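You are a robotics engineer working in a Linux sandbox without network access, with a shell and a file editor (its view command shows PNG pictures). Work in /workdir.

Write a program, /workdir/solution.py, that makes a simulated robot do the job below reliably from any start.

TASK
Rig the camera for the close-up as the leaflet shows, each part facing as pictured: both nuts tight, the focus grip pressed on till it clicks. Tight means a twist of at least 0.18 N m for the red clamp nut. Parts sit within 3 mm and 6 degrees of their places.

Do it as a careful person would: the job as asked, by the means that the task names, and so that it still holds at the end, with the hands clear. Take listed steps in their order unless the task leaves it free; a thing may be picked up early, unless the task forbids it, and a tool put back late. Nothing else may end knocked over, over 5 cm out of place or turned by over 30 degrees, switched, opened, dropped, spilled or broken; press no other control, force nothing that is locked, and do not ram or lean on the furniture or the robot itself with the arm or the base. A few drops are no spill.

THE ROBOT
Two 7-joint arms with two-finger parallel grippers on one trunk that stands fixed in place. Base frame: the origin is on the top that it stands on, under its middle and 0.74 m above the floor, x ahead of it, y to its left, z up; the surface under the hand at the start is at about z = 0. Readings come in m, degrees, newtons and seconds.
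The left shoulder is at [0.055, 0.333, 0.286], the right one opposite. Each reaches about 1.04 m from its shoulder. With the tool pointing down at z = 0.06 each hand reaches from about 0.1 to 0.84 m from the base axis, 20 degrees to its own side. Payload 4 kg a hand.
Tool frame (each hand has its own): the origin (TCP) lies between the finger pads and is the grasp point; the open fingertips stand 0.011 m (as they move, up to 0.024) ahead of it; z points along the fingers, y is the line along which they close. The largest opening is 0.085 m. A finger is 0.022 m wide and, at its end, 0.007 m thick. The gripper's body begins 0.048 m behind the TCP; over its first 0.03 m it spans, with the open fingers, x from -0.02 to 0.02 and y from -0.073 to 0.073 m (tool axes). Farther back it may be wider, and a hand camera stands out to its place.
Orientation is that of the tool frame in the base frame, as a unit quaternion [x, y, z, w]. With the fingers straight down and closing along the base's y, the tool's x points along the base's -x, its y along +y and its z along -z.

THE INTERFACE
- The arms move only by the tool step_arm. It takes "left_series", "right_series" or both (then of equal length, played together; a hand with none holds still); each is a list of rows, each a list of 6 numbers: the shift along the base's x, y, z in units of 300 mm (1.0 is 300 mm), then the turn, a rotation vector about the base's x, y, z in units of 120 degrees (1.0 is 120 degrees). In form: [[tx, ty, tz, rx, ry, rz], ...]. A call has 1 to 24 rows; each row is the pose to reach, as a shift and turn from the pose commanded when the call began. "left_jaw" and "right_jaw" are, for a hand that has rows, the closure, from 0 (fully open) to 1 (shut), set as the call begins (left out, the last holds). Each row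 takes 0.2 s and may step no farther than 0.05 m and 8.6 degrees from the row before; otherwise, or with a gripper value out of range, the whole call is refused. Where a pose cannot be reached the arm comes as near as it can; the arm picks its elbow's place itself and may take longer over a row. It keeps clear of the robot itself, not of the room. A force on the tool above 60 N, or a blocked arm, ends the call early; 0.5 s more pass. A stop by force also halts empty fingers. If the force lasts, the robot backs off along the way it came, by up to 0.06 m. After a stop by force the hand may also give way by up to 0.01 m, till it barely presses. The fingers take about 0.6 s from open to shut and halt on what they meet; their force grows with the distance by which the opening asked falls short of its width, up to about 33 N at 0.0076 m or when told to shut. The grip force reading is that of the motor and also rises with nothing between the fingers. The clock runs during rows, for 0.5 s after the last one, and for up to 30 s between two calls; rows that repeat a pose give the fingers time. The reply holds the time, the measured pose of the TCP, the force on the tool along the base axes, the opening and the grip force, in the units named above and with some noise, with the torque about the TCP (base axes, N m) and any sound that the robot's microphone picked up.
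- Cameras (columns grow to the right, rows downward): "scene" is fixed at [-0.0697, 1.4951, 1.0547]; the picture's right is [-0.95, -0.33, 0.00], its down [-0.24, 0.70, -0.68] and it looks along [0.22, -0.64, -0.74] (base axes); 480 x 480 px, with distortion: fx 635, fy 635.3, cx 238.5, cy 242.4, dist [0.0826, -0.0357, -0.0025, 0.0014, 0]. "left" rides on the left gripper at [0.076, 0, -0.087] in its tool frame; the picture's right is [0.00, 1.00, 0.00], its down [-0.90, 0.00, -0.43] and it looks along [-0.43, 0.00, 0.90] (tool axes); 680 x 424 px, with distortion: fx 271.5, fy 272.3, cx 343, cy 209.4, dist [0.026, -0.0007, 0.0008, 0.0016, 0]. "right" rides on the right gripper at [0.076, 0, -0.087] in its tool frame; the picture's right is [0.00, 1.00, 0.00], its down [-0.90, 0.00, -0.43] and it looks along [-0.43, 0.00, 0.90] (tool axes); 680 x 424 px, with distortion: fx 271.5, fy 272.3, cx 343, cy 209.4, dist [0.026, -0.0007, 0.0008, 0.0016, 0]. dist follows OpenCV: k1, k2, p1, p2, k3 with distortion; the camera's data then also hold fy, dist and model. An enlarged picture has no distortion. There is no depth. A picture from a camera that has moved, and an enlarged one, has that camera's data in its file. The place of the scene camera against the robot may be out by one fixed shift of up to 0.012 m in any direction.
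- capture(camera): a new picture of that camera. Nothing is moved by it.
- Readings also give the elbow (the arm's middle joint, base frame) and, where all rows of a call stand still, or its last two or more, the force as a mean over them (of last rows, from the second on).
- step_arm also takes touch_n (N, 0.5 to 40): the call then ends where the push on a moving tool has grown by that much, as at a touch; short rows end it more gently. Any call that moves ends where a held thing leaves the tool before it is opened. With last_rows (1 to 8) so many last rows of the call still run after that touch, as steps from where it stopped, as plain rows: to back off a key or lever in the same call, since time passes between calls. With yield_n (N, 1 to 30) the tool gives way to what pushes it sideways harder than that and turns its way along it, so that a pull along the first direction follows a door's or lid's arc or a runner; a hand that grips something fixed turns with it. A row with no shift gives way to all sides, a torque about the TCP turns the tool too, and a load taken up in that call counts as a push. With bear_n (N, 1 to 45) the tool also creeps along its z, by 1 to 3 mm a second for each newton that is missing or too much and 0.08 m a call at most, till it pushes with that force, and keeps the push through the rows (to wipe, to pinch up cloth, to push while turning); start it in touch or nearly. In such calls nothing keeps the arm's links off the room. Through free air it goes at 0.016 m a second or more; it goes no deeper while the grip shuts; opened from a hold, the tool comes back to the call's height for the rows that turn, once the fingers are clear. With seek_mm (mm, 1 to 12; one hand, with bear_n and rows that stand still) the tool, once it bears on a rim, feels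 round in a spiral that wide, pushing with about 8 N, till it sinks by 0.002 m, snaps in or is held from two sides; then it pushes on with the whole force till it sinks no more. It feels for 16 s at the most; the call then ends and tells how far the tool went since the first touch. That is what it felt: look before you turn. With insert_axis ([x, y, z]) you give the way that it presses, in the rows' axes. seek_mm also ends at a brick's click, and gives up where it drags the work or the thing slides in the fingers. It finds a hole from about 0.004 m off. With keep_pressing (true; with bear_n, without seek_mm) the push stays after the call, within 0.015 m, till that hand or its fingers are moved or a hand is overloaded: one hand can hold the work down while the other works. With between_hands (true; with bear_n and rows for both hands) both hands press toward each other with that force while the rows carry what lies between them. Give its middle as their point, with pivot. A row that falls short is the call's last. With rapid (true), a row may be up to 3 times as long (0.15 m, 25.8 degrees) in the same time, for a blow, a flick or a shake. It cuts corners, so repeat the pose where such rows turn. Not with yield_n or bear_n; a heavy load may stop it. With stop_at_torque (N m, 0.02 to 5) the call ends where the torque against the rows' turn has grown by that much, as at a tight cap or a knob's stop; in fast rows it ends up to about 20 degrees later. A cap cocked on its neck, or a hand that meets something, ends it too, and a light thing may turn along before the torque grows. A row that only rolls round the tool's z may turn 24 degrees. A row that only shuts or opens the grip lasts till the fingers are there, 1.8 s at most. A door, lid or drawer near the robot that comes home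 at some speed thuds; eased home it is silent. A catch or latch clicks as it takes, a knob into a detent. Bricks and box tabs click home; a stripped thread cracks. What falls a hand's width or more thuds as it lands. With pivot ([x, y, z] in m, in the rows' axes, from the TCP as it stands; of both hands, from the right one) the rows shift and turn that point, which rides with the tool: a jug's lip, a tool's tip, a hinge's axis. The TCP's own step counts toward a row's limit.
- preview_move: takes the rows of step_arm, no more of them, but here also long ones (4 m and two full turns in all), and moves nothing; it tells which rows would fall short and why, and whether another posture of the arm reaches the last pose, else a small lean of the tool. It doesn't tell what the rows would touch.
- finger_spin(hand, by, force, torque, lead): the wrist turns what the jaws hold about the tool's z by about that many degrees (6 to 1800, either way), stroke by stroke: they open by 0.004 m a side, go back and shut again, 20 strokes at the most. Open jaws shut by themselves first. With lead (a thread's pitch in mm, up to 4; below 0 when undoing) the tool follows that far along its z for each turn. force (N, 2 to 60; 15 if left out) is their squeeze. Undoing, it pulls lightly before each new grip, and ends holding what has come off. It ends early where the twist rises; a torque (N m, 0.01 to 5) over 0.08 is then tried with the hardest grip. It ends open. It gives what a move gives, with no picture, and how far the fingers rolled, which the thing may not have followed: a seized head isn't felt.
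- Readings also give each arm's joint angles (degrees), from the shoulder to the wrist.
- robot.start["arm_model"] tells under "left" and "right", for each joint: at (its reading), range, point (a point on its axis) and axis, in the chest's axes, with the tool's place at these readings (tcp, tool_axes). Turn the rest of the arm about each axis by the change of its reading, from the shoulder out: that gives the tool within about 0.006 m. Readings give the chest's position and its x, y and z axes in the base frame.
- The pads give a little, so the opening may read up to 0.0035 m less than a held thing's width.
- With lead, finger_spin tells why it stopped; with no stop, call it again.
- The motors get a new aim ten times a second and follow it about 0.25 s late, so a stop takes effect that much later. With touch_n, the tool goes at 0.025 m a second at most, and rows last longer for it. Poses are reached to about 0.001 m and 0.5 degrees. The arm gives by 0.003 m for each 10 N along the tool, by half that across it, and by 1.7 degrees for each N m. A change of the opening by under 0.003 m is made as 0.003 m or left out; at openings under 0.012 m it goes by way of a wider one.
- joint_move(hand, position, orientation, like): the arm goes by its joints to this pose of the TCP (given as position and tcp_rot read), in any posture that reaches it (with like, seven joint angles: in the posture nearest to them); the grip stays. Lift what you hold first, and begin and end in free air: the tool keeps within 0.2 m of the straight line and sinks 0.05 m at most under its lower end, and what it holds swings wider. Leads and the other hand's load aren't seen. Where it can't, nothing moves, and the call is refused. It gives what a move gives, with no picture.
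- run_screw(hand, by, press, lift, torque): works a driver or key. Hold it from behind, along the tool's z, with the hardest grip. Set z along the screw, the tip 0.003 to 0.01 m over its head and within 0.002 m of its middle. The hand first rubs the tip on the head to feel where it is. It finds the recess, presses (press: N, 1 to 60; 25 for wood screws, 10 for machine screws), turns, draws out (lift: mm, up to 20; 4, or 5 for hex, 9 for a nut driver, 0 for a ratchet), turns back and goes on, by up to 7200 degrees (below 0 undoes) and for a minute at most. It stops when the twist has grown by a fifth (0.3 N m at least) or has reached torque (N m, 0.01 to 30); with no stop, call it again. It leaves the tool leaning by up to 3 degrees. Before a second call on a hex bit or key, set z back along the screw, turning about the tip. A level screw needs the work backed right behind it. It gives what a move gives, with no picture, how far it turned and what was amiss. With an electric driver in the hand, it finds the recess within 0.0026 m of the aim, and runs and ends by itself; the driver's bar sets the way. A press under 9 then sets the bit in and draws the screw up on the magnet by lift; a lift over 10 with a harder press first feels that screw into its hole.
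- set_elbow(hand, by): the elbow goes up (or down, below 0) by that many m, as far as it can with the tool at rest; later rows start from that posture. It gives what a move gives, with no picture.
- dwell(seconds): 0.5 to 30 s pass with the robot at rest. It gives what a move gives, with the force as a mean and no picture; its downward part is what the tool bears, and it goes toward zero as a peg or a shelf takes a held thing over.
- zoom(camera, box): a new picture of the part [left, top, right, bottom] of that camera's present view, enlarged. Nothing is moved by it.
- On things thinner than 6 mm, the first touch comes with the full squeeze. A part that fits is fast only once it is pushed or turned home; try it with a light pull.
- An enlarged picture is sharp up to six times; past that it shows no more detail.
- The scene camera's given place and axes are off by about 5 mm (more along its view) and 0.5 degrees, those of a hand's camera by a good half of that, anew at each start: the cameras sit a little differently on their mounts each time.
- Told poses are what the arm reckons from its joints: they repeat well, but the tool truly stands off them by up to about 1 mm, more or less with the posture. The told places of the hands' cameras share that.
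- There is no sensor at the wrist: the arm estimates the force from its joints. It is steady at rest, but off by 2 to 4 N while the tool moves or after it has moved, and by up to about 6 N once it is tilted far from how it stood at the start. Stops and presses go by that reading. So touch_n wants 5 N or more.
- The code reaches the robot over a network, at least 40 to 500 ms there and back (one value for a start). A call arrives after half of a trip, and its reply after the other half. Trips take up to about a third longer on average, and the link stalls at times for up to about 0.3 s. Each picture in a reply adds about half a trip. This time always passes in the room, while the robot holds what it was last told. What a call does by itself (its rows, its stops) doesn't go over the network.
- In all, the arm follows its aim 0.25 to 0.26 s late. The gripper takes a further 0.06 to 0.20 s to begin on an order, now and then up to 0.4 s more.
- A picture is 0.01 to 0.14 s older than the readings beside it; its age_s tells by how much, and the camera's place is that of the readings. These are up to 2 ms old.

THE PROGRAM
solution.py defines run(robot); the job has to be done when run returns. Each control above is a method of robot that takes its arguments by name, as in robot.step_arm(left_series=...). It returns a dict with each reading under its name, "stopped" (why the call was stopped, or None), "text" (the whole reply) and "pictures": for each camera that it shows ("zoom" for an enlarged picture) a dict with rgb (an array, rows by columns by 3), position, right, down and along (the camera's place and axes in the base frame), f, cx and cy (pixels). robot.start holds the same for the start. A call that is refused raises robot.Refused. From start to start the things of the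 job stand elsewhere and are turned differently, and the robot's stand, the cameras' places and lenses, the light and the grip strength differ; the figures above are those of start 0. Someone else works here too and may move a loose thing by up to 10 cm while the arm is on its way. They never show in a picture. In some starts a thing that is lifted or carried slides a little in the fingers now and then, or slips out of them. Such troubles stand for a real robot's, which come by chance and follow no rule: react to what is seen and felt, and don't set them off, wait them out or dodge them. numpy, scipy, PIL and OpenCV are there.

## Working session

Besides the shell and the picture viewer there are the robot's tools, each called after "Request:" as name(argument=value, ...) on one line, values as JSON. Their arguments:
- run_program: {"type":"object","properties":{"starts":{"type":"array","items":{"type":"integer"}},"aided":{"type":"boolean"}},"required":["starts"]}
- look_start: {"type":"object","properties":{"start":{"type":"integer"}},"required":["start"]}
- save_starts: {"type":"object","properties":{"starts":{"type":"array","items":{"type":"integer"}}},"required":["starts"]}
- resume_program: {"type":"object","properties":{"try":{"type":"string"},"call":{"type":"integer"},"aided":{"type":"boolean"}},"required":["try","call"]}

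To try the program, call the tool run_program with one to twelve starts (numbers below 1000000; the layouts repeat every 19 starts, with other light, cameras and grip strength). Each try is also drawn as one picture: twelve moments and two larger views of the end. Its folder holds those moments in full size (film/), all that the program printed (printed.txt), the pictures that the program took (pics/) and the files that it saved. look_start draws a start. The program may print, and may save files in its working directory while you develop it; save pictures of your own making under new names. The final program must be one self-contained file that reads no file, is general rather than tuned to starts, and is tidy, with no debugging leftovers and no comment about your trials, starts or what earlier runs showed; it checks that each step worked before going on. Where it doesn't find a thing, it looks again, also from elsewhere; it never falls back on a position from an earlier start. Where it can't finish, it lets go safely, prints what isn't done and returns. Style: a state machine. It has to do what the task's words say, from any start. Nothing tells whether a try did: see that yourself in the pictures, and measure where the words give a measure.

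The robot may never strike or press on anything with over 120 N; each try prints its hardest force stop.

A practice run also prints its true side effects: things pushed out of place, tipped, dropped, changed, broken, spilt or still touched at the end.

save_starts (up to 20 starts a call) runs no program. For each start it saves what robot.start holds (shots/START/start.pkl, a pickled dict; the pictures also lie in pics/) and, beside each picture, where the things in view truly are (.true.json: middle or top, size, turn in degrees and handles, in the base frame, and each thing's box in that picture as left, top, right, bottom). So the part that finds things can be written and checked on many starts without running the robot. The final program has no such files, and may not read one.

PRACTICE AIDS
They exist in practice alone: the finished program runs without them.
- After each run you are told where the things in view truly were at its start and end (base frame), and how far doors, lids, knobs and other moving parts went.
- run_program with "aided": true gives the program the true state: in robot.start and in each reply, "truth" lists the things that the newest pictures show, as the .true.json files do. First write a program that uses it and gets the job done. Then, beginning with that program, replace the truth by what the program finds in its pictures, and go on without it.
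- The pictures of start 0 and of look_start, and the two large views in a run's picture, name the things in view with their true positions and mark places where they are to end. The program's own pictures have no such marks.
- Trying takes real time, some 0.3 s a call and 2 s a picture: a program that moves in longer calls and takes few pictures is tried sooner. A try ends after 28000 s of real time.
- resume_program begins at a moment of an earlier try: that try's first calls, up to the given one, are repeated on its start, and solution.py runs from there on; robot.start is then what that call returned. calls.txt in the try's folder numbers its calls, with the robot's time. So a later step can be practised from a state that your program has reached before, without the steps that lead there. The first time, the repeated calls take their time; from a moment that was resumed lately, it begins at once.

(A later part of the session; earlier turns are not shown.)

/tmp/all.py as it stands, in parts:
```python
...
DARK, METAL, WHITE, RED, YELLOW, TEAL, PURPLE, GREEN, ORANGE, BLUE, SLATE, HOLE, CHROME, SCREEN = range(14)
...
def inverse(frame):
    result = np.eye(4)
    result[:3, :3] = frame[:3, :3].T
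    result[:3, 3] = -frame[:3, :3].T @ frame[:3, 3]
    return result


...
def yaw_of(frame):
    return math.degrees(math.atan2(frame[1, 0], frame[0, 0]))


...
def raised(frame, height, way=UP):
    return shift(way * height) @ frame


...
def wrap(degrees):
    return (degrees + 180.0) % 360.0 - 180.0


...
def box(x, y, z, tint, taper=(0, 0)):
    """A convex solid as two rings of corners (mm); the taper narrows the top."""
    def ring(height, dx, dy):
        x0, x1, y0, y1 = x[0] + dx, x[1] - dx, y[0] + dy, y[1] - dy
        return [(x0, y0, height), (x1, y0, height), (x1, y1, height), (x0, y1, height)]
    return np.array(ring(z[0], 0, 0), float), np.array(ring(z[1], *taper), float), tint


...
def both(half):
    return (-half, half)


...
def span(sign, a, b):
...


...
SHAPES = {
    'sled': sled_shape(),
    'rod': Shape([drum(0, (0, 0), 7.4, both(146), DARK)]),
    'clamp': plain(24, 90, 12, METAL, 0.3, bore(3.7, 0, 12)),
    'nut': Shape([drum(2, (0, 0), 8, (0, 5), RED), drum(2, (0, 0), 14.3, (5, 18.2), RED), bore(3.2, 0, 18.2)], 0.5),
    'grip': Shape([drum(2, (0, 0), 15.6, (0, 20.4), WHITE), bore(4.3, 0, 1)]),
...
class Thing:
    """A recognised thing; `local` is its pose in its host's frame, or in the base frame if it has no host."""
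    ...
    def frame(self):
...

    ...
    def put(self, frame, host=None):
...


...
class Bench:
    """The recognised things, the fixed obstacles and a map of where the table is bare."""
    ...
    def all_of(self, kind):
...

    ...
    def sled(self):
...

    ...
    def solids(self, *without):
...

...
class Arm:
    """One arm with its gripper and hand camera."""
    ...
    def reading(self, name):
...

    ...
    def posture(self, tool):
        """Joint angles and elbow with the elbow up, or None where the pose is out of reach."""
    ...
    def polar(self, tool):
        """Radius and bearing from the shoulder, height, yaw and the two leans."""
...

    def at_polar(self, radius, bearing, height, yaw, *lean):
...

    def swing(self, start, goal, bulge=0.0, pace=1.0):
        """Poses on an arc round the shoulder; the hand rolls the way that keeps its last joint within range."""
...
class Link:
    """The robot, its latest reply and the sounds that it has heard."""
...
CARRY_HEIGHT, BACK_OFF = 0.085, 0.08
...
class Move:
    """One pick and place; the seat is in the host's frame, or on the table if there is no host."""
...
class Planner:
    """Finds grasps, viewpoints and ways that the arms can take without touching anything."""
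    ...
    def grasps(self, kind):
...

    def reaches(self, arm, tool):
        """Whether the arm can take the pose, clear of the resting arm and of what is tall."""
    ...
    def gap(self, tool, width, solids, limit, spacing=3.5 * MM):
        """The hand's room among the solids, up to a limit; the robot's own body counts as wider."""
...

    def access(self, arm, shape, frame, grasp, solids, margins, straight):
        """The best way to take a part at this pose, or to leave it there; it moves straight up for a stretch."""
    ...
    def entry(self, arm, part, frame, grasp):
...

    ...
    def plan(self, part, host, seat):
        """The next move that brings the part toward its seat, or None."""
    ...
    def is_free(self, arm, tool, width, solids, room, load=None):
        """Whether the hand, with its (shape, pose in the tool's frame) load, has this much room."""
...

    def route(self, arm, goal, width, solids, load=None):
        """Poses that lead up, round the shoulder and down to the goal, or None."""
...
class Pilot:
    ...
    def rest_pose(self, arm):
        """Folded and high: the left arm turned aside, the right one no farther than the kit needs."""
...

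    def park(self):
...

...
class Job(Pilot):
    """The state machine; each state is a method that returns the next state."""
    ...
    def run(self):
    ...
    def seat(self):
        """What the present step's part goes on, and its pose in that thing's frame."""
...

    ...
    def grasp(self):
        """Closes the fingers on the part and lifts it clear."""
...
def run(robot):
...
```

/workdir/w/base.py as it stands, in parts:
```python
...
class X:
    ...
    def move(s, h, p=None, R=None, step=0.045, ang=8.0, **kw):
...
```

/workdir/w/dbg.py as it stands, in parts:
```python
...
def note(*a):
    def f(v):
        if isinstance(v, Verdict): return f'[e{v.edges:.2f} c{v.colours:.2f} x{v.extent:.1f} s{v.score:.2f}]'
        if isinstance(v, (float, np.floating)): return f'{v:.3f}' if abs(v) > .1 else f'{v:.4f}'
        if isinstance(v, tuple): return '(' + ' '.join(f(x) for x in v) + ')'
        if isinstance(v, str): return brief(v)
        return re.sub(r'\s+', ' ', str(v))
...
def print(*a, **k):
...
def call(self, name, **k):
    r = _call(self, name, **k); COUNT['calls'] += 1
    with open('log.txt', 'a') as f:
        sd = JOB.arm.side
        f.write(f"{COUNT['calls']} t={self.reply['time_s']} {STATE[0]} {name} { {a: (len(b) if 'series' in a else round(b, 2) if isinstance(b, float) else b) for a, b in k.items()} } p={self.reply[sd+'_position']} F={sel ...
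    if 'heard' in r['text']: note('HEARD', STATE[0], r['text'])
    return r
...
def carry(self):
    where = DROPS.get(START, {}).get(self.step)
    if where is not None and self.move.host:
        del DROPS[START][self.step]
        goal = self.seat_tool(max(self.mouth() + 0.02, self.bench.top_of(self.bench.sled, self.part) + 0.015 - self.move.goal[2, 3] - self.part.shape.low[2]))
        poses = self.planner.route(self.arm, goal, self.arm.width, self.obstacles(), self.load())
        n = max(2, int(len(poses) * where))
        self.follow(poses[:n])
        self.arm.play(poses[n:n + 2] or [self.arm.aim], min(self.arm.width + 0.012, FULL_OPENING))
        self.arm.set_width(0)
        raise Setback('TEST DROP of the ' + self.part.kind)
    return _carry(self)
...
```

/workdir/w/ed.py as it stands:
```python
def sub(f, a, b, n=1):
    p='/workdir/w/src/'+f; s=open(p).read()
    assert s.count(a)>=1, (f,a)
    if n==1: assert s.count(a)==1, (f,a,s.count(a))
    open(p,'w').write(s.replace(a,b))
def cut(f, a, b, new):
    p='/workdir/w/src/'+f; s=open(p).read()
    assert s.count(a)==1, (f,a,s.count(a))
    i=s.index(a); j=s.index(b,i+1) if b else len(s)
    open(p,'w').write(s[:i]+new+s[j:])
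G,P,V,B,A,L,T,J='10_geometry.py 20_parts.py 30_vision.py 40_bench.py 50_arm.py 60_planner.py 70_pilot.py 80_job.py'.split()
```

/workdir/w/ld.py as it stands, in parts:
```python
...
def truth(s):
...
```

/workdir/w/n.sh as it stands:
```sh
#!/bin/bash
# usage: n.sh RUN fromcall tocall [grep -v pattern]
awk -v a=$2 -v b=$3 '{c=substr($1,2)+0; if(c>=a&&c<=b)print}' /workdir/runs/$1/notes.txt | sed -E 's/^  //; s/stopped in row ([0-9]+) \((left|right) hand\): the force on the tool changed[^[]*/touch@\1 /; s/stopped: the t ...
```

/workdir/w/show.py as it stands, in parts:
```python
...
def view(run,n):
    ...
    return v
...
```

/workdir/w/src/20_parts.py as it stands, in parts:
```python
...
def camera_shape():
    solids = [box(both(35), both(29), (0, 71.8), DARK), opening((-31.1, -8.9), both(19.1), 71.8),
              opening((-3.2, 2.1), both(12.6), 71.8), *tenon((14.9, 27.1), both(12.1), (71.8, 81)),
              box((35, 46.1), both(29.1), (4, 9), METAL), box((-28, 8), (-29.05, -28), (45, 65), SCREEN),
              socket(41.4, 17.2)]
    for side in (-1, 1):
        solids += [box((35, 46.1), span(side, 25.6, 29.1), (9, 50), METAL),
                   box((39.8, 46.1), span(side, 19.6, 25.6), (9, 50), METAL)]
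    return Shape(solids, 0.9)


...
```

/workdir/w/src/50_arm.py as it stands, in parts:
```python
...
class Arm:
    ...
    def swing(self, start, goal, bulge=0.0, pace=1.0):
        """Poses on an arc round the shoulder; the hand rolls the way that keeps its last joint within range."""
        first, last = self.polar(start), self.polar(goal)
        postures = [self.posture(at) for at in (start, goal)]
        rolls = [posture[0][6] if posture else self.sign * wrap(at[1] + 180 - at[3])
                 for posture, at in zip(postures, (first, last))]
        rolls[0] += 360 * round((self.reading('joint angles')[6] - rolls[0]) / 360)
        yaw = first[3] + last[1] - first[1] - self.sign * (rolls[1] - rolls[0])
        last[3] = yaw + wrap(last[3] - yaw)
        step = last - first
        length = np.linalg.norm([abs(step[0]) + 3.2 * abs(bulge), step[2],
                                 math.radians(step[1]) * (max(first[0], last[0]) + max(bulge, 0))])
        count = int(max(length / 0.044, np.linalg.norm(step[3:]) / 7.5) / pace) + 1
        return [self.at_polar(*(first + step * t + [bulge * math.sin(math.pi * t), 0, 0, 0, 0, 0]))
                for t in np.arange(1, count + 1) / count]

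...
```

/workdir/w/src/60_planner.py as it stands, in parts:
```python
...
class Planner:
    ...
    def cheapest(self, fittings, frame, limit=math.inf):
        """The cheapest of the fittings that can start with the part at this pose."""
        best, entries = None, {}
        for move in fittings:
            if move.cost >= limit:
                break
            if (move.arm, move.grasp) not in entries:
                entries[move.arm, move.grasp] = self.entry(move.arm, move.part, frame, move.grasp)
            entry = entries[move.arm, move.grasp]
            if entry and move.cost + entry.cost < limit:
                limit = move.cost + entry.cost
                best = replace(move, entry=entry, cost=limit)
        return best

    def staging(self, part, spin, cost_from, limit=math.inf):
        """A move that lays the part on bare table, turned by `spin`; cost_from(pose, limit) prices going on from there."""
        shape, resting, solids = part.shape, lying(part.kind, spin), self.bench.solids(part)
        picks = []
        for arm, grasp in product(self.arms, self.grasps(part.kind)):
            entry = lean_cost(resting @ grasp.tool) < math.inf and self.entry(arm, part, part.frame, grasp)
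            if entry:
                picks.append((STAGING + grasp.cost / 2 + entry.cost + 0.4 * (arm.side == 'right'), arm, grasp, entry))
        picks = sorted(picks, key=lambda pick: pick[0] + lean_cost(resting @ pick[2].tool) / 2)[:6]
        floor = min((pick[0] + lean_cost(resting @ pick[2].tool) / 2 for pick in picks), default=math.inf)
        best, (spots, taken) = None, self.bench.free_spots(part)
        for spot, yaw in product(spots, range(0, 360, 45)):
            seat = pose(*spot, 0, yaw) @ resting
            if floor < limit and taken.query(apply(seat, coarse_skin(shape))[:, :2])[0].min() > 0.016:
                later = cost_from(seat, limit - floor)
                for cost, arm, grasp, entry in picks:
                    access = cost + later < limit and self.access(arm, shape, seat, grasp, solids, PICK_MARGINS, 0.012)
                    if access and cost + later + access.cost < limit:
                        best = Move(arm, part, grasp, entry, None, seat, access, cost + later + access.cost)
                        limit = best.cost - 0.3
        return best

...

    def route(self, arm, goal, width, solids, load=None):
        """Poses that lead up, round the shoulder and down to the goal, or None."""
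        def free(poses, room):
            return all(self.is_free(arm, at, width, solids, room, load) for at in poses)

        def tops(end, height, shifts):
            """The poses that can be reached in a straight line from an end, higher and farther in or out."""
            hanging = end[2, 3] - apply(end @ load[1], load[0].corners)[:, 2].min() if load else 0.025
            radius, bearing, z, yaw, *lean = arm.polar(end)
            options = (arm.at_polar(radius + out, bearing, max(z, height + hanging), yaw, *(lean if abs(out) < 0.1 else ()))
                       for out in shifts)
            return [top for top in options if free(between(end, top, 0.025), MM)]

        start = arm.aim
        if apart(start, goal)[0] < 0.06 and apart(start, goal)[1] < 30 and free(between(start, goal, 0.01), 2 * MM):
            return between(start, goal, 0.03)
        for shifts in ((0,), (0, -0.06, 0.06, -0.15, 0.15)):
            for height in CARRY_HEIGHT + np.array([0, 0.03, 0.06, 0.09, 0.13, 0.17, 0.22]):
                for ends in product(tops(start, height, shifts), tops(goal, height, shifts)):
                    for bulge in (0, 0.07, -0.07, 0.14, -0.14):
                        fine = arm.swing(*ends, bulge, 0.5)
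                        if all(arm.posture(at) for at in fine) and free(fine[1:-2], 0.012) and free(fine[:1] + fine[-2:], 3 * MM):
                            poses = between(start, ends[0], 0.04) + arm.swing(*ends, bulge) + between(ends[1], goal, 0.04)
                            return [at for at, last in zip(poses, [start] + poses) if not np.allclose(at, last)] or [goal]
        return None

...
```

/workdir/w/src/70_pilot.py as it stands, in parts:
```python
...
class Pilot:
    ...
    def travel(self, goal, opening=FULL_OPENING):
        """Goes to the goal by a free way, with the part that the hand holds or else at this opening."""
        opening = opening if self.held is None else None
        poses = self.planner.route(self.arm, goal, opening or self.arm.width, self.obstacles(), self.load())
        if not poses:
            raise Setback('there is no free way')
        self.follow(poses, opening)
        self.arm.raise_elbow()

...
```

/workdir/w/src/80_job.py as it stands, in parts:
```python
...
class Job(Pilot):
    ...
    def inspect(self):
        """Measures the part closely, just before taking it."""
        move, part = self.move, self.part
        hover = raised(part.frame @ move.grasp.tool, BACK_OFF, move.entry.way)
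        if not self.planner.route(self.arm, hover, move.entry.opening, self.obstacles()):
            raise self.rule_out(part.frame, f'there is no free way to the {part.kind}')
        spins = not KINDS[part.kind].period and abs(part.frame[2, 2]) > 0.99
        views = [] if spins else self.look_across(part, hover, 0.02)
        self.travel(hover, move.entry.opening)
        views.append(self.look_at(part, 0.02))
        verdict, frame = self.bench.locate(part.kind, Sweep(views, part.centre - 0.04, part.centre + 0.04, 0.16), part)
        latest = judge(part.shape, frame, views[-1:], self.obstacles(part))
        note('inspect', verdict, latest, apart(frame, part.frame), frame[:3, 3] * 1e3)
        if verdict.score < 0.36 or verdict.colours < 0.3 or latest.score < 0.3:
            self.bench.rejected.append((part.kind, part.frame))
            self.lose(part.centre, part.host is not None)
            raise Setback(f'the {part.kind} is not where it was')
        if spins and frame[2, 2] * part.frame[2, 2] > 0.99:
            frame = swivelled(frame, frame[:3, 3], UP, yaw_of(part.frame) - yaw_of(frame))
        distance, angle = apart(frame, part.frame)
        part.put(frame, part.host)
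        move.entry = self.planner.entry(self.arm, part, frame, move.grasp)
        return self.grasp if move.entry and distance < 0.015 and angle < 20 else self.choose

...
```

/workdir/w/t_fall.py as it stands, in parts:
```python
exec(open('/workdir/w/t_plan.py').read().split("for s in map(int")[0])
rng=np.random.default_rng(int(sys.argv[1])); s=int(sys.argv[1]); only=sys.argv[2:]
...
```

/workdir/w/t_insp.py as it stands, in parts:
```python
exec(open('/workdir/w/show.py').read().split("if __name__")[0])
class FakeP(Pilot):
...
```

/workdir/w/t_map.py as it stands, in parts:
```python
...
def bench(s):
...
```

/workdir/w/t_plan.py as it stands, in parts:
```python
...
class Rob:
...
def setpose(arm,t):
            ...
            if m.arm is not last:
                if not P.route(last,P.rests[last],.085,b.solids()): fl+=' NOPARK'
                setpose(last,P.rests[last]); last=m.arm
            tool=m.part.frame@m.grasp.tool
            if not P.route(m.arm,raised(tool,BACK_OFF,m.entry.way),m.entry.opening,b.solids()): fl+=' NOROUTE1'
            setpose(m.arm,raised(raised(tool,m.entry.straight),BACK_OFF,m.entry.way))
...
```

```bash
cd /workdir; w/n.sh 022_start25 0 9999 | tail -40; tail -12 runs/022_start25/log.txt | cut -c1-330
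```

```text
c38 v15 calibrated left sled [-1.7 0.3 0.3 0.7 -0.6 -0.2] [344.3 358.2 0] -90.721
c38 v15 == t=70 step 7 camera left l0/0 tilt 0/0 w58 open 76/66 cost 0.0 
c43 v17 inspect [e0.73 c0.77 x2.0 s0.58] [e0.62 c0.89 x1.0 s0.52] (0.0010 0.0648) [110.2 601.7 0.7]
c46 v17 gripped None 0.0580 24.700 [0.3 0.1 0.2 0.7 0 4.4]
c47 v18 in hand [e0.98 c0.90 x0.9 s0.82] [-0.3 -0.1 0.3] [0 -0.3 0]
c50 v19 load [e0.94 c0.79 x0.9 s0.73] 1.624 [-0.1 0.1 0.2] [-0.1 -0.1 0]
c51 v20 sled 0.860 [0 -0.2 0 0 -0.1 1]
c54 v21 load [e0.94 c0.81 x0.9 s0.74] 1.646 [0 0 0.1] [-0.1 0 0]
c54 v21 sled 0.923 [-0.1 0 0 -0.1 -0.1 0.1]
c56 v21 inserted 0 None [0.3 0 0.3 -1 -1.5 3.7] [0.0, 0.1, -2.8]
c57 v22 load [e0.95 c0.80 x0.9 s0.74] 1.643 [0 0 0] [0 0.1 0]
c57 v22 settle 0.917
c62 v24 sled 0.741 [-0.2 0 0.3 0 0.1 0.1]
c62 v24 appraise [e0.85 c0.78 x2.0 s0.68] [0.1 0.3 0.6] [e0.84 c0.78 x2.0 s0.68] [0.2 0.3 0.6] 0.268
c76 v30 calibrated right bar [-0.8 -1.3 -1.9 2.3 0.8 1.6] [308.8 169 0] 89.329
c76 v30 == t=169 step 14 bar right l24/24 tilt 0/0 w26 open 44/44 cost 5.0 STAGE
c80 v32 inspect [e0.86 c0.76 x2.0 s0.68] [e0.81 c0.92 x1.0 s0.70] (0.0003 0.0113) [309.1 169.2 -0.1]
c83 v32 gripped None 0.0260 25.300 [-0.4 -0.2 0.3 -1.3 -3.9 -2.7]
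c84 v33 in hand [e0.86 c0.78 x0.9 s0.66] [-0.6 0 0] [0 -0.1 -0.1]
c85 v33 !! carry: there is no free way
c86 v33 !! carry: there is no free way
c87 v33 !! carry: there is no free way
c88 v33 !! carry: there is no free way
c89 v33 !! carry: there is no free way
c90 v33 !! carry: there is no free way
c91 v33 !! carry: there is no free way
c92 v33 !! carry: there is no free way
c93 v33 !! carry: there is no free way
c94 v33 !! carry: there is no free way
c94 v33 !! not fitted: bar, floodlight, diffuser
88 t=191.9 recover step_arm {'right_series': 1} p=[0.2614, 0.1692, 0.0935] F=[2.1, 0.4, -2.0] w=0.026 q=[85.4, 42.3, 6.6, 92.5, 27.8, 45.2, -101.2] 
89 t=194.1 recover step_arm {'right_series': 1} p=[0.2617, 0.1695, 0.0984] F=[2.2, 2.7, -3.0] w=0.026 q=[85.3, 41.8, 6.5, 92.2, 27.6, 45.9, -100.8] 
90 t=196.3 recover step_arm {'right_series': 1} p=[0.2616, 0.1697, 0.1032] F=[0.8, 0.8, -2.1] w=0.026 q=[85.2, 41.3, 6.4, 92.1, 27.5, 46.4, -100.5] 
91 t=198.5 recover step_arm {'right_series': 1} p=[0.2608, 0.1694, 0.1085] F=[1.3, 1.3, -2.8] w=0.026 q=[85.3, 40.8, 6.3, 91.8, 27.3, 47.2, -100.2] 
92 t=200.6 recover step_arm {'right_series': 1} p=[0.2613, 0.1701, 0.1133] F=[0.2, 2.6, -2.8] w=0.026 q=[85.1, 40.5, 6.1, 91.5, 27.1, 47.8, -99.7] 
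93 t=202.8 recover step_arm {'right_series': 1} p=[0.2613, 0.1697, 0.1184] F=[0.5, 0.9, -2.4] w=0.026 q=[85.1, 40.0, 6.0, 91.3, 27.0, 48.4, -99.4] 
94 t=204.9 recover step_arm {'right_series': 1} p=[0.2615, 0.1689, 0.1234] F=[0.4, 0.7, -2.1] w=0.026 q=[85.0, 39.5, 6.0, 91.1, 26.9, 49.1, -99.0] 
95 t=207.4 finish step_arm {'right_series': 3} p=[0.2782, 0.1701, 0.0592] F=[0.6, 0.4, 0.0] w=0.026 q=[84.3, 46.0, 7.9, 93.0, 28.5, 40.4, -101.5] 
96 t=210.0 finish step_arm {'right_series': 15, 'touch_n': 7.0} p=[0.2791, 0.1709, 0.0303] F=[0.2, 1.0, 1.1] w=0.026 q=[85.0, 49.2, 9.0, 93.3, 28.9, 37.1, -103.2] stopped in row 10 (right hand): the force on the tool changed by as much as was asked; the commanded pose now lies on the row's line, as far along as the tool got
97 t=211.4 finish step_arm {'right_series': 1, 'right_jaw': 0.55} p=[0.2783, 0.1699, 0.0302] F=[1.1, 3.1, 0.8] w=0.0376 q=[85.1, 49.1, 9.1, 93.5, 29.0, 36.9, -103.3] 
98 t=212.8 finish step_arm {'right_series': 4} p=[0.2528, 0.1704, 0.0854] F=[1.5, -0.7, -1.1] w=0.0376 q=[87.2, 43.0, 7.9, 93.1, 27.2, 44.0, -102.0] 
99 t=216.7 finish step_arm {'right_series': 16, 'right_jaw': 0.0} p=[0.3205, -0.2614, 0.3603] F=[1.3, -0.4, -1.5] w=0.0847 q=[26.6, -6.3, 10.8, 102.5, 1.0, 83.6, -1.4] 
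```

```bash
cd /workdir; cat w/ld.py; cat w/t_map.py; ls runs/022_start25/my | tail -4
```

```text
import re
import glob, pickle, json, os, sys, time
src=''.join(open(f).read() for f in sorted(glob.glob('/workdir/w/src/*.py')))
exec(compile(src,'/tmp/all.py','exec')); open('/tmp/all.py','w').write(src)
np.set_printoptions(precision=3,suppress=True,linewidth=170)
def load(path, width=85):
    fr,f,c,bl=pickle.load(open(path+'.pkl','rb'))[:4]
    return View(cv2.imread(path+'.png')[...,::-1].copy(),fr,f,c[0],c[1],[(gripper_shape(width,1.5),b) for b in bl])
def survey(s): return [load(p[:-4]) for p in sorted(glob.glob(f'/workdir/data/{s}/s*.png'))]+[load(f'/workdir/data/{s}/leaf')]
NAMES={'camera sled':'sled','carbon rod':'rod','rod clamp':'clamp','film camera':'camera','macro lens':'lens','filter hood':'hood','orange lens filter':'orange','green lens filter':'green','memory cartridge':'cartridge','camera battery':'battery','accessory bar':'bar','little monitor':'monitor','camera microphone':'microphone','camera floodlight':'floodlight','white diffuser':'diffuser'}
def truth(s):
    out=[]
    for f in glob.glob(f'/workdir/shots/{s}/pics/*.true.json'):
        for t in json.load(open(f))['things']:
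            n=NAMES.get(t['name'])
            if not n: continue
            sh=SHAPES[n]; fr=pose(*t['centre'],t['yaw'])@shift(-sh.middle)
            if n not in('rod','lens'): fr[2,3]=0.004 if n in('green','orange','diffuser','cartridge') else 0
            if not any(m==n and np.linalg.norm(g[:3,3]-fr[:3,3])<.005 for m,g in out): out.append((n,fr))
    return out
def draw(img,v,shape,fr,col=(0,255,0),sc=1):
    p,_=shape.outline(apply(inverse(fr),v.eye),shape.radius/60)
    for q in v.project(apply(fr,p)):
        x,y=int(round((q[0]+.5)*sc-.5)),int(round((q[1]+.5)*sc-.5))
        if 0<=x<img.shape[1] and 0<=y<img.shape[0]: img[y,x]=col
    return img
def save(path,img): cv2.imwrite(path,np.ascontiguousarray(img[...,::-1]))
def grid(ims,cols):
    ims=list(ims)+[np.zeros_like(ims[0])]*(-len(ims)%cols)
    return np.vstack([np.hstack(ims[i:i+cols]) for i in range(0,len(ims),cols)])
exec(open('/workdir/w/ld.py').read())
def bench(s):
    th,st,cells,bare,cl=pickle.load(open(f'/workdir/data/bench{s}.pkl','rb'))
    b=Bench([(.06,.33),(.06,-.33)])
    b.things=[Thing(k,f) for k,f in th]; b.stands=[(SHAPES['leaflet stand'],f) for f in st]; b.cells,b.bare,b.clutter=cells,bare,cKDTree(cl)
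    for t in b.things:
        if KINDS[t.kind].holds: b.bare=b.bare|(t.shape.distance(apply(inverse(t.frame),b.cells))<.02)
    return b
def plot(b,s,sc=620):
    y0=b.sled.frame[1,3]
    img=np.full((int(.82*sc),int(.96*sc),3),60,np.uint8)
    P=lambda p:(int((y0+.45-p[1])*sc),int((.72-p[0])*sc))
    for c,ba in zip(b.cells,b.bare): cv2.circle(img,P(c),3,(170,170,170) if ba else (110,110,110),-1)
    for c in b.clutter.data: cv2.circle(img,P(c),2,(255,0,255),-1)
    for sh,fr in b.solids():
        for lo,hi in sh.rings:
            if sh is SHAPES['trunk'] and hi[0,2]>.3: continue
            cv2.polylines(img,[cv2.convexHull(np.array([P(p) for p in apply(fr,np.vstack([lo,hi]))]))],True,(0,0,0),1)
    for t in b.things: cv2.putText(img,t.kind[:5],P(t.centre),0,.35,(0,0,255))
    for c in b.free_spots(None)[0]: cv2.circle(img,P(c),8,(0,200,0),1)
    cv2.putText(img,f'{s} y={y0:.2f}',(5,15),0,.5,(255,255,0))
    return img
if __name__=='__main__':
    save('w/a.png',grid([plot(bench(s),s) for s in map(int,sys.argv[1:])],3))
032.pkl
032.png
033.pkl
033.png
```

```bash
cd /workdir; cat > w/fake.py <<'EOF'
exec(open('/workdir/w/t_plan.py').read().split("for s in map(int")[0])
exec(open('/workdir/w/show.py').read().split("if __name__")[0].split('\n',1)[1])
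LOG=[]
def note(*a): LOG.append(a)
def fv(v): return f'e{v.edges:.2f} c{v.colours:.2f} x{v.extent:.1f} s{v.score:.2f}'
def job(run,n):
    """A Job as it stood at view n of a run."""
    v=view(run,n); s=int(run.split('start')[1])%19
    j=Job(Rob(s)); b0=bench(s); b=j.bench
    b.cells,b.bare,b.clutter=b0.cells,b0.bare,b0.clutter
    T=[Thing(k,f) for k,f,h in v.d['things']]
    for _ in range(4):
        for t,(k,f,h) in zip(T,v.d['things']):
            if h is not None: t.put(f,T[h])
    b.things=T; b.stands=[(SHAPES['leaflet stand'],f) for f in v.d['stands']]; b.fallen=set(v.d.get('fallen',()))
    j.part=T[v.d['part']] if v.d['part'] is not None else None; j.held=v.d['held']; j.step=v.d['step']
    j.planner.rests={a:j.rest_pose(a) for a in j.arms}
    for a in j.arms: setpose(a,j.planner.rests[a])
    j.arm=j.arms[v.d['side']=='right']; setpose(j.arm,v.tool); j.link.reply[j.arm.side+'_grip_width']=v.d['width']; j.v=v
    return j
def views(run,*ns):
    out=[view(run,n) for n in ns]
    for v in out: v.blockers+=Bench([(.06,.33),(.06,-.33)]).robot
    return out
EOF
cat > /tmp/t1.py <<'EOF'
exec(open('/workdir/w/fake.py').read())
j=job('022_start25',32); P=j.planner
m=P.plan(j.part,*j.seat()); print(m.arm.side,m.host,m.goal[:3,3],yaw_of(m.goal),m.cost)
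a=m.arm; tool=j.part.frame@m.grasp.tool
setpose(a,raised(raised(tool,m.entry.straight),BACK_OFF/2,m.entry.way))
goal=raised(m.goal@m.grasp.tool,m.exit.straight+.014); load=(j.part.shape,inverse(m.grasp.tool)); S=j.bench.solids(j.part)
print(a.polar(a.aim),a.polar(goal),a.posture(a.aim)[0],a.posture(goal)[0])
print(P.route(a,goal,.026,S,load) is not None)
for h in (.085,.145,.2,.25,.3):
    e=[a.at_polar(*(a.polar(x)*[1,1,0,1,1,1]+[0,0,h+.02,0,0,0])) for x in (a.aim,goal)]
    print(h,[P.is_free(a,x,.026,S,.001,load) for x in e],[P.reaches(a,x) for x in e],''.join('P' if not a.posture(x) else 'R' if not P.reaches(a,x) else '.' if P.is_free(a,x,.026,S,.012,load) else 'x' for x in a.swing(*e,0,.5)))
EOF
python3 /tmp/t1.py
```

```text
right None [0.23  0.498 0.   ] 180.0 4.996098348384743
[  0.539  68.064   0.078 179.326   0.015  24.004] [  0.815  77.955   0.056 -90.     -0.     24.   ] [  81.448   43.771    0.      92.891   34.502   45.343 -107.168] [75.781 69.213  0.    38.68  -7.605 49.014 18.038]
False
0.085 [True, True] [True, True] .xxx.RRRRRRRRRRRRRRRRR...
0.145 [True, True] [True, True] ....RRRRRRRRRRRRRRRRRRRR.
0.2 [True, True] [True, True] ....RRRRRRRRRRRRRRRRRR...
0.25 [True, False] [True, False] ...RRRRRRRRRRRRRRRRRRRRRP
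0.3 [True, False] [True, False] ..RRRRRRRRRRRRRRRRRRRRPPP
```

```bash
cd /workdir; for s in 23 28 29; do echo "== $s"; w/n.sh 022_start$s 0 9999 'load|sled 0|in hand|gripped' | cut -c1-150 | head -34; done
```

```text
== 23
c38 v15 calibrated left sled [-0.1 0.1 2 -1.1 1.6 -1] [369.5 59.6 0] -89.857
c38 v15 == t=79 step 11 hood left l0/0 tilt 0/0 w48 open 66/56 cost 0.0 
c43 v17 inspect [e0.93 c0.96 x2.0 s0.86] [e0.98 c0.93 x1.0 s0.85] (0.0008 0.269) [510.7 323.1 0.5]
c51 v18 !! carry: TEST DROP of the hood
c57 v21 looked round ['hood'] []
c74 v29 searched ['hood']
c74 v29 !! search: the hood is not in sight
c85 v34 searched []
c85 v34 !! choose: no hand can take the hood
c92 v37 looked round ['hood'] []
c103 v42 searched ['hood']
c103 v42 !! search: the hood is not in sight
c114 v47 searched []
c114 v47 == t=298 step 11 hood left l5/0 tilt 5/0 w48 open 66/56 cost 0.0 
c118 v49 inspect [e0.37 c0.37 x2.0 s0.20] [e0.46 c0.44 x1.0 s0.26] (0.0853 174.101) [453 134.1 87.9]
c118 v49 !! inspect: the hood is not where it was
c125 v52 looked round ['hood'] []
c135 v57 searched ['hood']
c135 v57 !! search: the hood is not in sight
c146 v62 searched []
c146 v62 !! choose: no hand can take the hood
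c152 v65 looked round ['hood'] []
c163 v70 searched ['hood']
c163 v70 !! search: the hood is not in sight
c175 v75 searched []
c175 v75 !! choose: no hand can take the hood
c181 v78 looked round ['hood'] []
c192 v83 searched ['hood']
c192 v83 !! search: the hood is not in sight
c192 v83 !! not fitted: hood, orange, green
== 28
c38 v15 calibrated left sled [-0.8 0.9 3.6 -7.1 2.1 1.2] [361.4 72.4 0.1] -87.560
c54 v21 calibrated right sled [-0.2 -2 0.8 -3 -1.6 -0.5] [361.4 71.7 0.1] -87.757
c54 v21 == t=131 step 6 grip right l0/0 tilt 0/0 w31 open 49/39 cost 0.8 
c58 v22 inspect [e0.81 c0.93 x1.0 s0.70] [e0.81 c0.93 x1.0 s0.70] (0.0007 0.454) [119.8 110.4 0]
c71 v26 inserted 0 it touched something [-0.3 -0.3 7.8 -0.6 -0.6 -2.9] [-0.4, 0.0, 1.3]
c76 v27 inserted 1 it touched something [-0.5 -0.3 7.6 0.4 -0.4 -1.9] [-0.2, -0.7, 1.7]
c81 v28 inserted 2 it touched something [-0.2 -0.5 8.9 2.5 2.8 -1.1] [-0.3, -1.1, 1.4]
c86 v29 inserted 3 it touched something [-0.3 0.1 8.3 0.3 1.7 -0.9] [-0.1, -1.4, 1.9]
c91 v30 inserted 4 it touched something [-0.6 -0.7 8.6 -2.1 -1.4 -0.5] [0.1, -0.9, 1.1]
c96 v31 inserted 5 None [0.2 0.1 0.5 -1.7 -0.2 -0.6] [-0.2, -0.2, 1.4]
c97 v32 settle 0.477
c100 v33 appraise [e0.88 c0.92 x1.0 s0.75] [-0.2 -0.5 1.4] [e0.93 c0.91 x1.0 s0.80] [-0.7 -0.6 2.3] 1.216
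c103 v33 HEARD press heard: snap | touch@19 
c103 v33 pressed it touched something [0.4 -0.1 1.4 1 1.8 1.4] [0.2, -0.9, 2.9]  snap
c105 v34 appraise [e0.89 c0.87 x1.0 s0.74] [0 -0.4 0.6] [e0.91 c0.87 x1.0 s0.75] [-0.2 -0.5 0.9] 1.173
c109 v34 == t=218 step 11 hood left l0/0 tilt 0/0 w48 open 66/56 cost 0.0 
c114 v36 inspect [e0.96 c0.96 x2.0 s0.89] [e0.98 c0.93 x1.0 s0.85] (0.0006 0.158) [549.3 329.7 0.2]
c122 v37 !! carry: TEST DROP of the hood
c128 v40 looked round [] [('hood', array([272.6, 161.2, 32.8]), 93.55964821644308)]
c135 v43 !! choose: no hand can take the hood
c142 v46 looked round [] [('hood', array([272.4, 161.5, 32.3]), 93.38559643616942)]
c142 v46 !! choose: no hand can take the hood
c149 v49 looked round [] [('hood', array([272.4, 161.5, 32.1]), 93.54251197251858)]
c149 v49 !! choose: no hand can take the hood
c156 v52 looked round [] [('hood', array([272.4, 161.4, 32.4]), 93.35933531430716)]
c156 v52 !! choose: no hand can take the hood
c163 v55 looked round [] [('hood', array([272.4, 161.5, 32.2]), 93.44423254753121)]
c163 v55 !! choose: no hand can take the hood
c170 v58 looked round [] [('hood', array([268.3, 159.6, 24.1]), 90.00412916400019)]
c170 v58 !! choose: no hand can take the hood
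c177 v61 looked round [] [('hood', array([273 , 162.2, 32.3]), 96.5489660185141)]
c177 v61 == t=454 step 11 hood left l11/15 tilt 97/90 w76 open 85/85 cost 5.0 STAGE
c181 v63 inspect [e0.77 c0.99 x2.0 s0.73] [e0.81 c0.99 x1.0 s0.73] (0.0566 91.292) [290 126.6 36.4]
c182 v63 == t=482 step 11 hood right l10/0 tilt 94/90 w76 open 85/85 cost 5.4 STAGE
== 29
c42 v16 calibrated left sled [2.4 -2.3 1.7 -3.1 0.6 0.9] [370.4 158.8 0.1] -90.037
c42 v16 == t=88 step 7 camera left l24/24 tilt 0/0 w58 open 76/66 cost 0.9 
c46 v18 inspect [e0.83 c0.80 x2.0 s0.68] [e0.86 c0.76 x1.0 s0.65] (0.0009 0.465) [210.5 438.6 0.1]
c59 v22 inserted 0 None [-0.3 0.3 0.6 -0.6 -0.1 3.8] [-0.9, 0.5, -1.6]
c60 v23 settle 1.032
c65 v25 appraise [e0.81 c0.77 x2.0 s0.65] [0.3 0.4 0.7] [e0.81 c0.77 x2.0 s0.65] [0.3 0.4 0.7] 0.187
c65 v25 == t=159 step 8 lens left l0/0 tilt 0/0 w48 open 66/56 cost 0.0 
c69 v27 inspect [e0.78 c0.67 x2.0 s0.57] [e0.76 c0.57 x1.0 s0.48] (0.0018 0.0203) [315 424.6 29.2]
c76 v28 HEARD carry heard: thud
c77 v28 !! carry: TEST DROP of the lens
c84 v31 looked round [] [('lens', array([434 , 206.8, 34.8]), 1.4931963569769495)]
c91 v34 appraise [e0.76 c0.70 x3.0 s0.58] [-0.2 0.3 0.5] [e0.76 c0.70 x3.0 s0.59] [-0.6 0.5 0.5] 0.670
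c91 v34 !! choose: no hand can take the lens
c98 v37 looked round [] [('lens', array([438.1, 206.7, 31.1]), 0.002059595454410552)]
c98 v37 !! choose: no hand can take the lens
c105 v40 looked round [] [('lens', array([438.7, 206.6, 30.8]), 0.001853367772512797)]
c105 v40 !! choose: no hand can take the lens
c112 v43 looked round [] [('lens', array([438.3, 206.7, 31.5]), 0.0022570944726052534)]
c112 v43 !! choose: no hand can take the lens
c119 v46 looked round [] [('lens', array([433.9, 206.9, 34.9]), 1.001321735076688)]
c119 v46 !! choose: no hand can take the lens
c126 v49 looked round [] [('lens', array([438.2, 206.6, 30.8]), 0.002159130083010658)]
c126 v49 !! choose: no hand can take the lens
c133 v52 looked round [] [('lens', array([438.2, 206.7, 30.8]), 0.00199854861359664)]
c133 v52 !! choose: no hand can take the lens
c140 v55 looked round [] [('lens', array([434 , 206.8, 34.6]), 1.2662104154577458)]
c140 v55 !! choose: no hand can take the lens
c147 v58 looked round [] [('lens', array([438.3, 206.7, 31.5]), 0.0020978531946370758)]
c147 v58 !! choose: no hand can take the lens
c147 v58 !! not fitted: lens, battery
```

```bash
cd /workdir; python3 w/show.py 022_start23 20 48 022_start28 39 62 022_start29 30 31
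```

```text
(no output)
```

View /workdir/w/a.png

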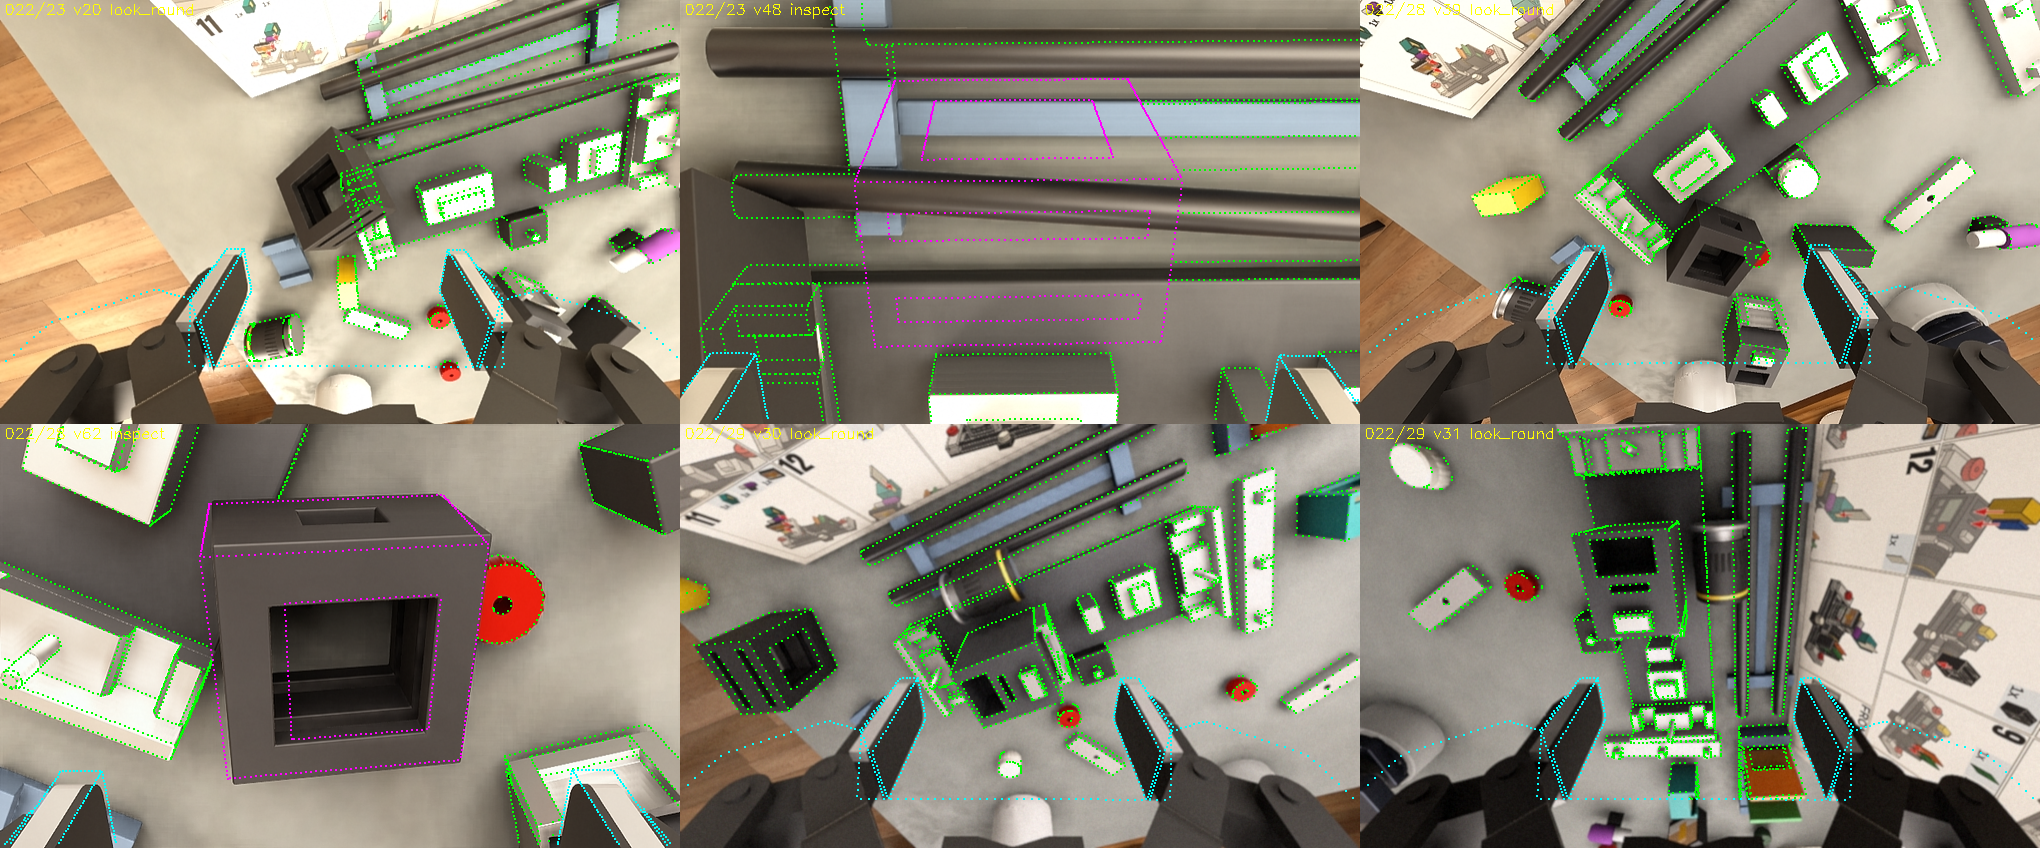

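```bash
cd /workdir; cp -r w/src w/src_v3; cat > /tmp/e1.py <<'EOF'
exec(open('/workdir/w/ed.py').read())
sub(A,"""        rolls[0] += 360 * round((self.reading('joint angles')[6] - rolls[0]) / 360)
""","""        present = self.reading('joint angles')[6]
        if abs(wrap(present - rolls[0])) < 90:
            rolls[0] = present - wrap(present - rolls[0])
""")
sub(L,"""    def route(self, arm, goal, width, solids, load=None):
        \"\"\"Poses that lead up, round the shoulder and down to the goal, or None.\"\"\"""","""    def can_carry(self, move, frame):
        \"\"\"Whether there is a free way for a move's part from this pose to its goal.\"\"\"
        grasp, part = move.grasp, move.part
        start = raised(raised(frame @ grasp.tool, move.entry.straight), BACK_OFF / 2, move.entry.way)
        goal = raised(move.goal @ grasp.tool, move.exit.straight + 0.01)
        return bool(self.route(move.arm, start, goal, grasp.width, self.bench.solids(part), (part.shape, inverse(grasp.tool))))

    def route(self, arm, start, goal, width, solids, load=None):
        \"\"\"Poses that lead up, round the shoulder and down to the goal, or None.\"\"\"""")
sub(L,"""        start = arm.aim
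        if apart""","""        if apart""")
sub(L,"""            if entry and move.cost + entry.cost < limit:
                limit = move.cost + entry.cost
                best = replace(move, entry=entry, cost=limit)
""","""            if entry and move.cost + entry.cost < limit:
                whole = replace(move, entry=entry, cost=move.cost + entry.cost)
                if self.can_carry(whole, frame):
                    best, limit = whole, whole.cost
""")
sub(L,"""                        best = Move(arm, part, grasp, entry, None, seat, access, cost + later + access.cost)
                        limit = best.cost - 0.3
""","""                        move = Move(arm, part, grasp, entry, None, seat, access, cost + later + access.cost)
                        if self.can_carry(move, part.frame):
                            best, limit = move, move.cost - 0.3
""")
sub(T,"self.planner.route(self.arm, goal, opening","self.planner.route(self.arm, self.arm.aim, goal, opening")
sub(J,"self.planner.route(self.arm, hover,","self.planner.route(self.arm, self.arm.aim, hover,")
sub(P,"box((35, 46.1), both(29.1), (4, 9), METAL)","box((35, 46.1), both(29.1), (8.6, 12.6), METAL)")
sub(P,"""        solids += [box((35, 46.1), span(side, 25.6, 29.1), (9, 50), METAL),
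                   box((39.8, 46.1), span(side, 19.6, 25.6), (9, 50), METAL)]""","""        solids += [box((35, 46.1), span(side, 25.6, 29.1), (12.6, 50), METAL),
                   box((39.8, 46.1), span(side, 19.6, 25.6), (12.6, 50), METAL)]""")
EOF
python3 /tmp/e1.py; sed -i 's/P.route(last,P.rests/P.route(last,last.aim,P.rests/; s/P.route(m.arm,/P.route(m.arm,m.arm.aim,/g' w/t_plan.py; sed -i 's/self.planner.route(self.arm, goal/self.planner.route(self.arm, self.arm.aim, goal/' w/dbg.py
cat > /tmp/t1.py <<'EOF'
exec(open('/workdir/w/fake.py').read())
j=job('022_start25',32); P=j.planner; t=time.time()
m=P.plan(j.part,*j.seat()); print(m.arm.side,m.host,m.goal[:3,3],yaw_of(m.goal),m.cost,time.time()-t)
EOF
python3 /tmp/t1.py; (python3 w/t_plan.py 0 1 2 3 4 5 6 7 8 9 > /tmp/o1.txt &  python3 w/t_plan.py 10 11 12 13 14 15 16 17 18 > /tmp/o2.txt; wait); cat /tmp/o1.txt /tmp/o2.txt | cut -c1-420
```

```text
right None [0.23  0.498 0.   ] 180.0 8.818729427427625 6.423322916030884
0 20s rod:l l0 w15 c3.5 q125 | grip:l STAGE l24 w31 c3.9 q-2
1 29s clamp:r l0 w24 c1.0 q-142 | camera:l l24 w70 c2.9 q-1
2 19s nut:l STAGE l12 w29 c3.4 q149 | grip:l STAGE l12 w31 c3.2 q22 | cartridge:MISSING | battery:l STAGE l0 w21 c3.5 q-82
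3 51s rod:l l0 w15 c1.7 q94 | clamp:l l0 w24 c2.1 q42 | clamp:l l0 w24 c2.1 q51 | grip:l STAGE l24 w31 c3.9 q-1 | lens:r l12 w48 c1.0 q53 | bar:r STAGE l0 w26 c4.0 q31
4 32s clamp:r l0 w24 c0.9 q-28 | nut:r l0 w29 c0.9 q44 | lens:r l12 w48 c1.0 q13 | floodlight:l l24 w37 c2.9 q-88
5 36s rod:l l0 w15 c1.4 q58 | clamp:r l0 w24 c0.9 q-102 | nut:l STAGE l24 w29 c3.9 q3 | battery:MISSING | monitor:l l12 w68 c1.2 q-50
6 70s clamp:r STAGE l0 w24 c3.6 q75 | clamp:l STAGE l24 w24 c5.0 q2 | nut:r STAGE l12 w29 c3.6 q113 | nut:r STAGE l24 w29 c4.4 q-88 | bar:r STAGE l24 w26 c4.9 q-111
7 35s clamp:r l0 w24 c0.9 q-136 | nut:r STAGE l12 w29 c3.8 q-39 | camera:l l36 w58 c1.9 q2 | bar:r l12 w26 c1.4 q-12
8 47s clamp:r l0 w24 c0.9 q-22 | nut:r STAGE l0 w29 c3.5 q104 NOROUTE1 | nut:r STAGE l24 w29 c4.4 q-85 | grip:r STAGE l12 w31 c3.6 q-95 | camera:l l36 w58 c1.9 q6 | microphone:l l36 w24 c2.4 q-10
9 33s rod:l l0 w15 c1.2 q58
10 37s rod:NOPLAN(30) | clamp:r l0 w24 c0.9 q-51 | nut:r l0 w29 c0.9 q108 | grip:r STAGE l12 w31 c3.6 q-43 | bar:l l12 w26 c1.0 q-83
11 40s rod:l l0 w15 c1.0 q-99 | nut:l STAGE l12 w29 c3.4 q6 | monitor:l STAGE l0 w22 c3.0 q-53 | nut:l STAGE l36 w29 c5.0 q-18 | lens:l l24 w48 c1.5 q-1 | bar:l STAGE l24 w26 c5.0 q-22 | microphone:r STAGE l24 w24 c4.5 q-86
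12 33s clamp:l l0 w24 c2.1 q-64 | clamp:r STAGE l24 w24 c4.4 q-133 | nut:l STAGE l12 w29 c3.3 q-12 | nut:r l0 w29 c0.9 q11 | lens:l l24 w48 c1.5 q8
13 32s clamp:r STAGE l24 w24 c5.4 q-58 | nut:r l0 w29 c0.9 q110
14 39s clamp:r l0 w24 c0.9 q0 | nut:r STAGE l12 w29 c3.7 q-38 | nut:r STAGE l24 w29 c4.4 q-63
15 47s rod:r l24 w15 c1.7 q-138 | clamp:r STAGE l0 w24 c3.6 q-122 | nut:r STAGE l24 w29 c4.3 q-92 | nut:r STAGE l24 w29 c4.5 q-61 | grip:l STAGE l24 w31 c3.9 q3 | bar:l l12 w26 c1.5 q-19
16 42s clamp:r l0 w24 c2.9 q-66 | nut:l STAGE l12 w29 c3.3 q-9 | bar:r STAGE l36 w26 c6.5 q-146
17 37s clamp:r l0 w24 c0.9 q13 | nut:l STAGE l36 w29 c5.0 q3 | camera:l l36 w58 c1.9 q2 | lens:l l36 w48 c1.9 q2
18 36s rod:l l0 w15 c1.5 q122 | clamp:r STAGE l24 w24 c4.5 q69 | nut:l STAGE l12 w29 c3.3 q-20 | nut:l STAGE l12 w29 c3.3 q-32 | grip:l STAGE l12 w31 c3.2 q9 | bar:l STAGE l36 w26 c4.9 q-0 | floodlight:l l24 w37 c2.9 q-1
```

```bash
cd /workdir; cat > /tmp/t2.py <<'EOF'
exec(open('/workdir/w/fake.py').read())
s=10
b=bench(s); link=Link(Rob(s)); arms=[Arm(link,'left'),Arm(link,'right')]
for a in arms: setpose(a,park(a,b.sled.frame[1,3]))
P=Planner(b,arms)
print([(t.kind,(t.frame[:3,3]*1e3).round(1),round(yaw_of(t.frame),1)) for t in b.things if t.kind in('rod','rod rack','sled')], [f[:3,3] for _,f in b.stands])
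print([(n,(f[:3,3]*1e3).round(1),round(yaw_of(f),1)) for n,f in truth(s) if n in('rod','sled')])
for part in b.all_of('rod'):
    for g in P.grasps('rod')[:6]:
        tool=part.frame@g.tool
        for w in (g.width,g.width+.005,g.width+.008):
            print(round(w*1e3),[(t.kind if t else 'stand',round(x*1e3,1)) for t,sol in list(zip(b.things,b.solids()))+[(None,b.stands[0])] if t is not part for x in [P.gap(tool,w,[sol],.003)] if x<.0029],end=' ')
        print(P.reaches(arms[0],tool))
EOF
python3 /tmp/t2.py
```

```text
[('sled', array([371.2, 160.2,  -0. ]), -90.0), ('rod rack', array([476.8, 160.5,   0.1]), 90.2), ('rod', array([454.5, 160.3,  13.6]), 90.1), ('rod', array([507.4, 160.8,  13.6]), 93.5)] [array([0.52 , 0.161, 0.   ]), array([ 0.527, -0.519, -0.   ])]
[('sled', array([369.8, 160. ,   0. ]), -90.0), ('rod', array([453., 160.,  13.]), -90.0), ('rod', array([498., 160.,  13.]), -90.0)]
15 [] 20 [] 23 [] True
15 [] 20 [] 23 [] True
15 [] 20 [] 23 [] True
15 [] 20 [] 23 [] True
15 [] 20 [] 23 [] True
15 [] 20 [] 23 [] True
15 [('stand', np.float64(0.7))] 20 [('stand', np.float64(-1.4))] 23 [('stand', np.float64(-2.6))] True
15 [('stand', np.float64(1.1))] 20 [('stand', np.float64(-1.0))] 23 [('stand', np.float64(-2.2))] True
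15 [('stand', np.float64(-0.6))] 20 [('stand', np.float64(-2.7))] 23 [('stand', np.float64(-4.0))] True
15 [('stand', np.float64(-0.9))] 20 [('stand', np.float64(-3.0))] 23 [('stand', np.float64(-4.3))] True
15 [('stand', np.float64(-2.8))] 20 [('stand', np.float64(-4.9))] 23 [('stand', np.float64(-6.2))] True
15 [('stand', np.float64(-3.9))] 20 [('stand', np.float64(-6.0))] 23 [('stand', np.float64(-7.2))] True
```

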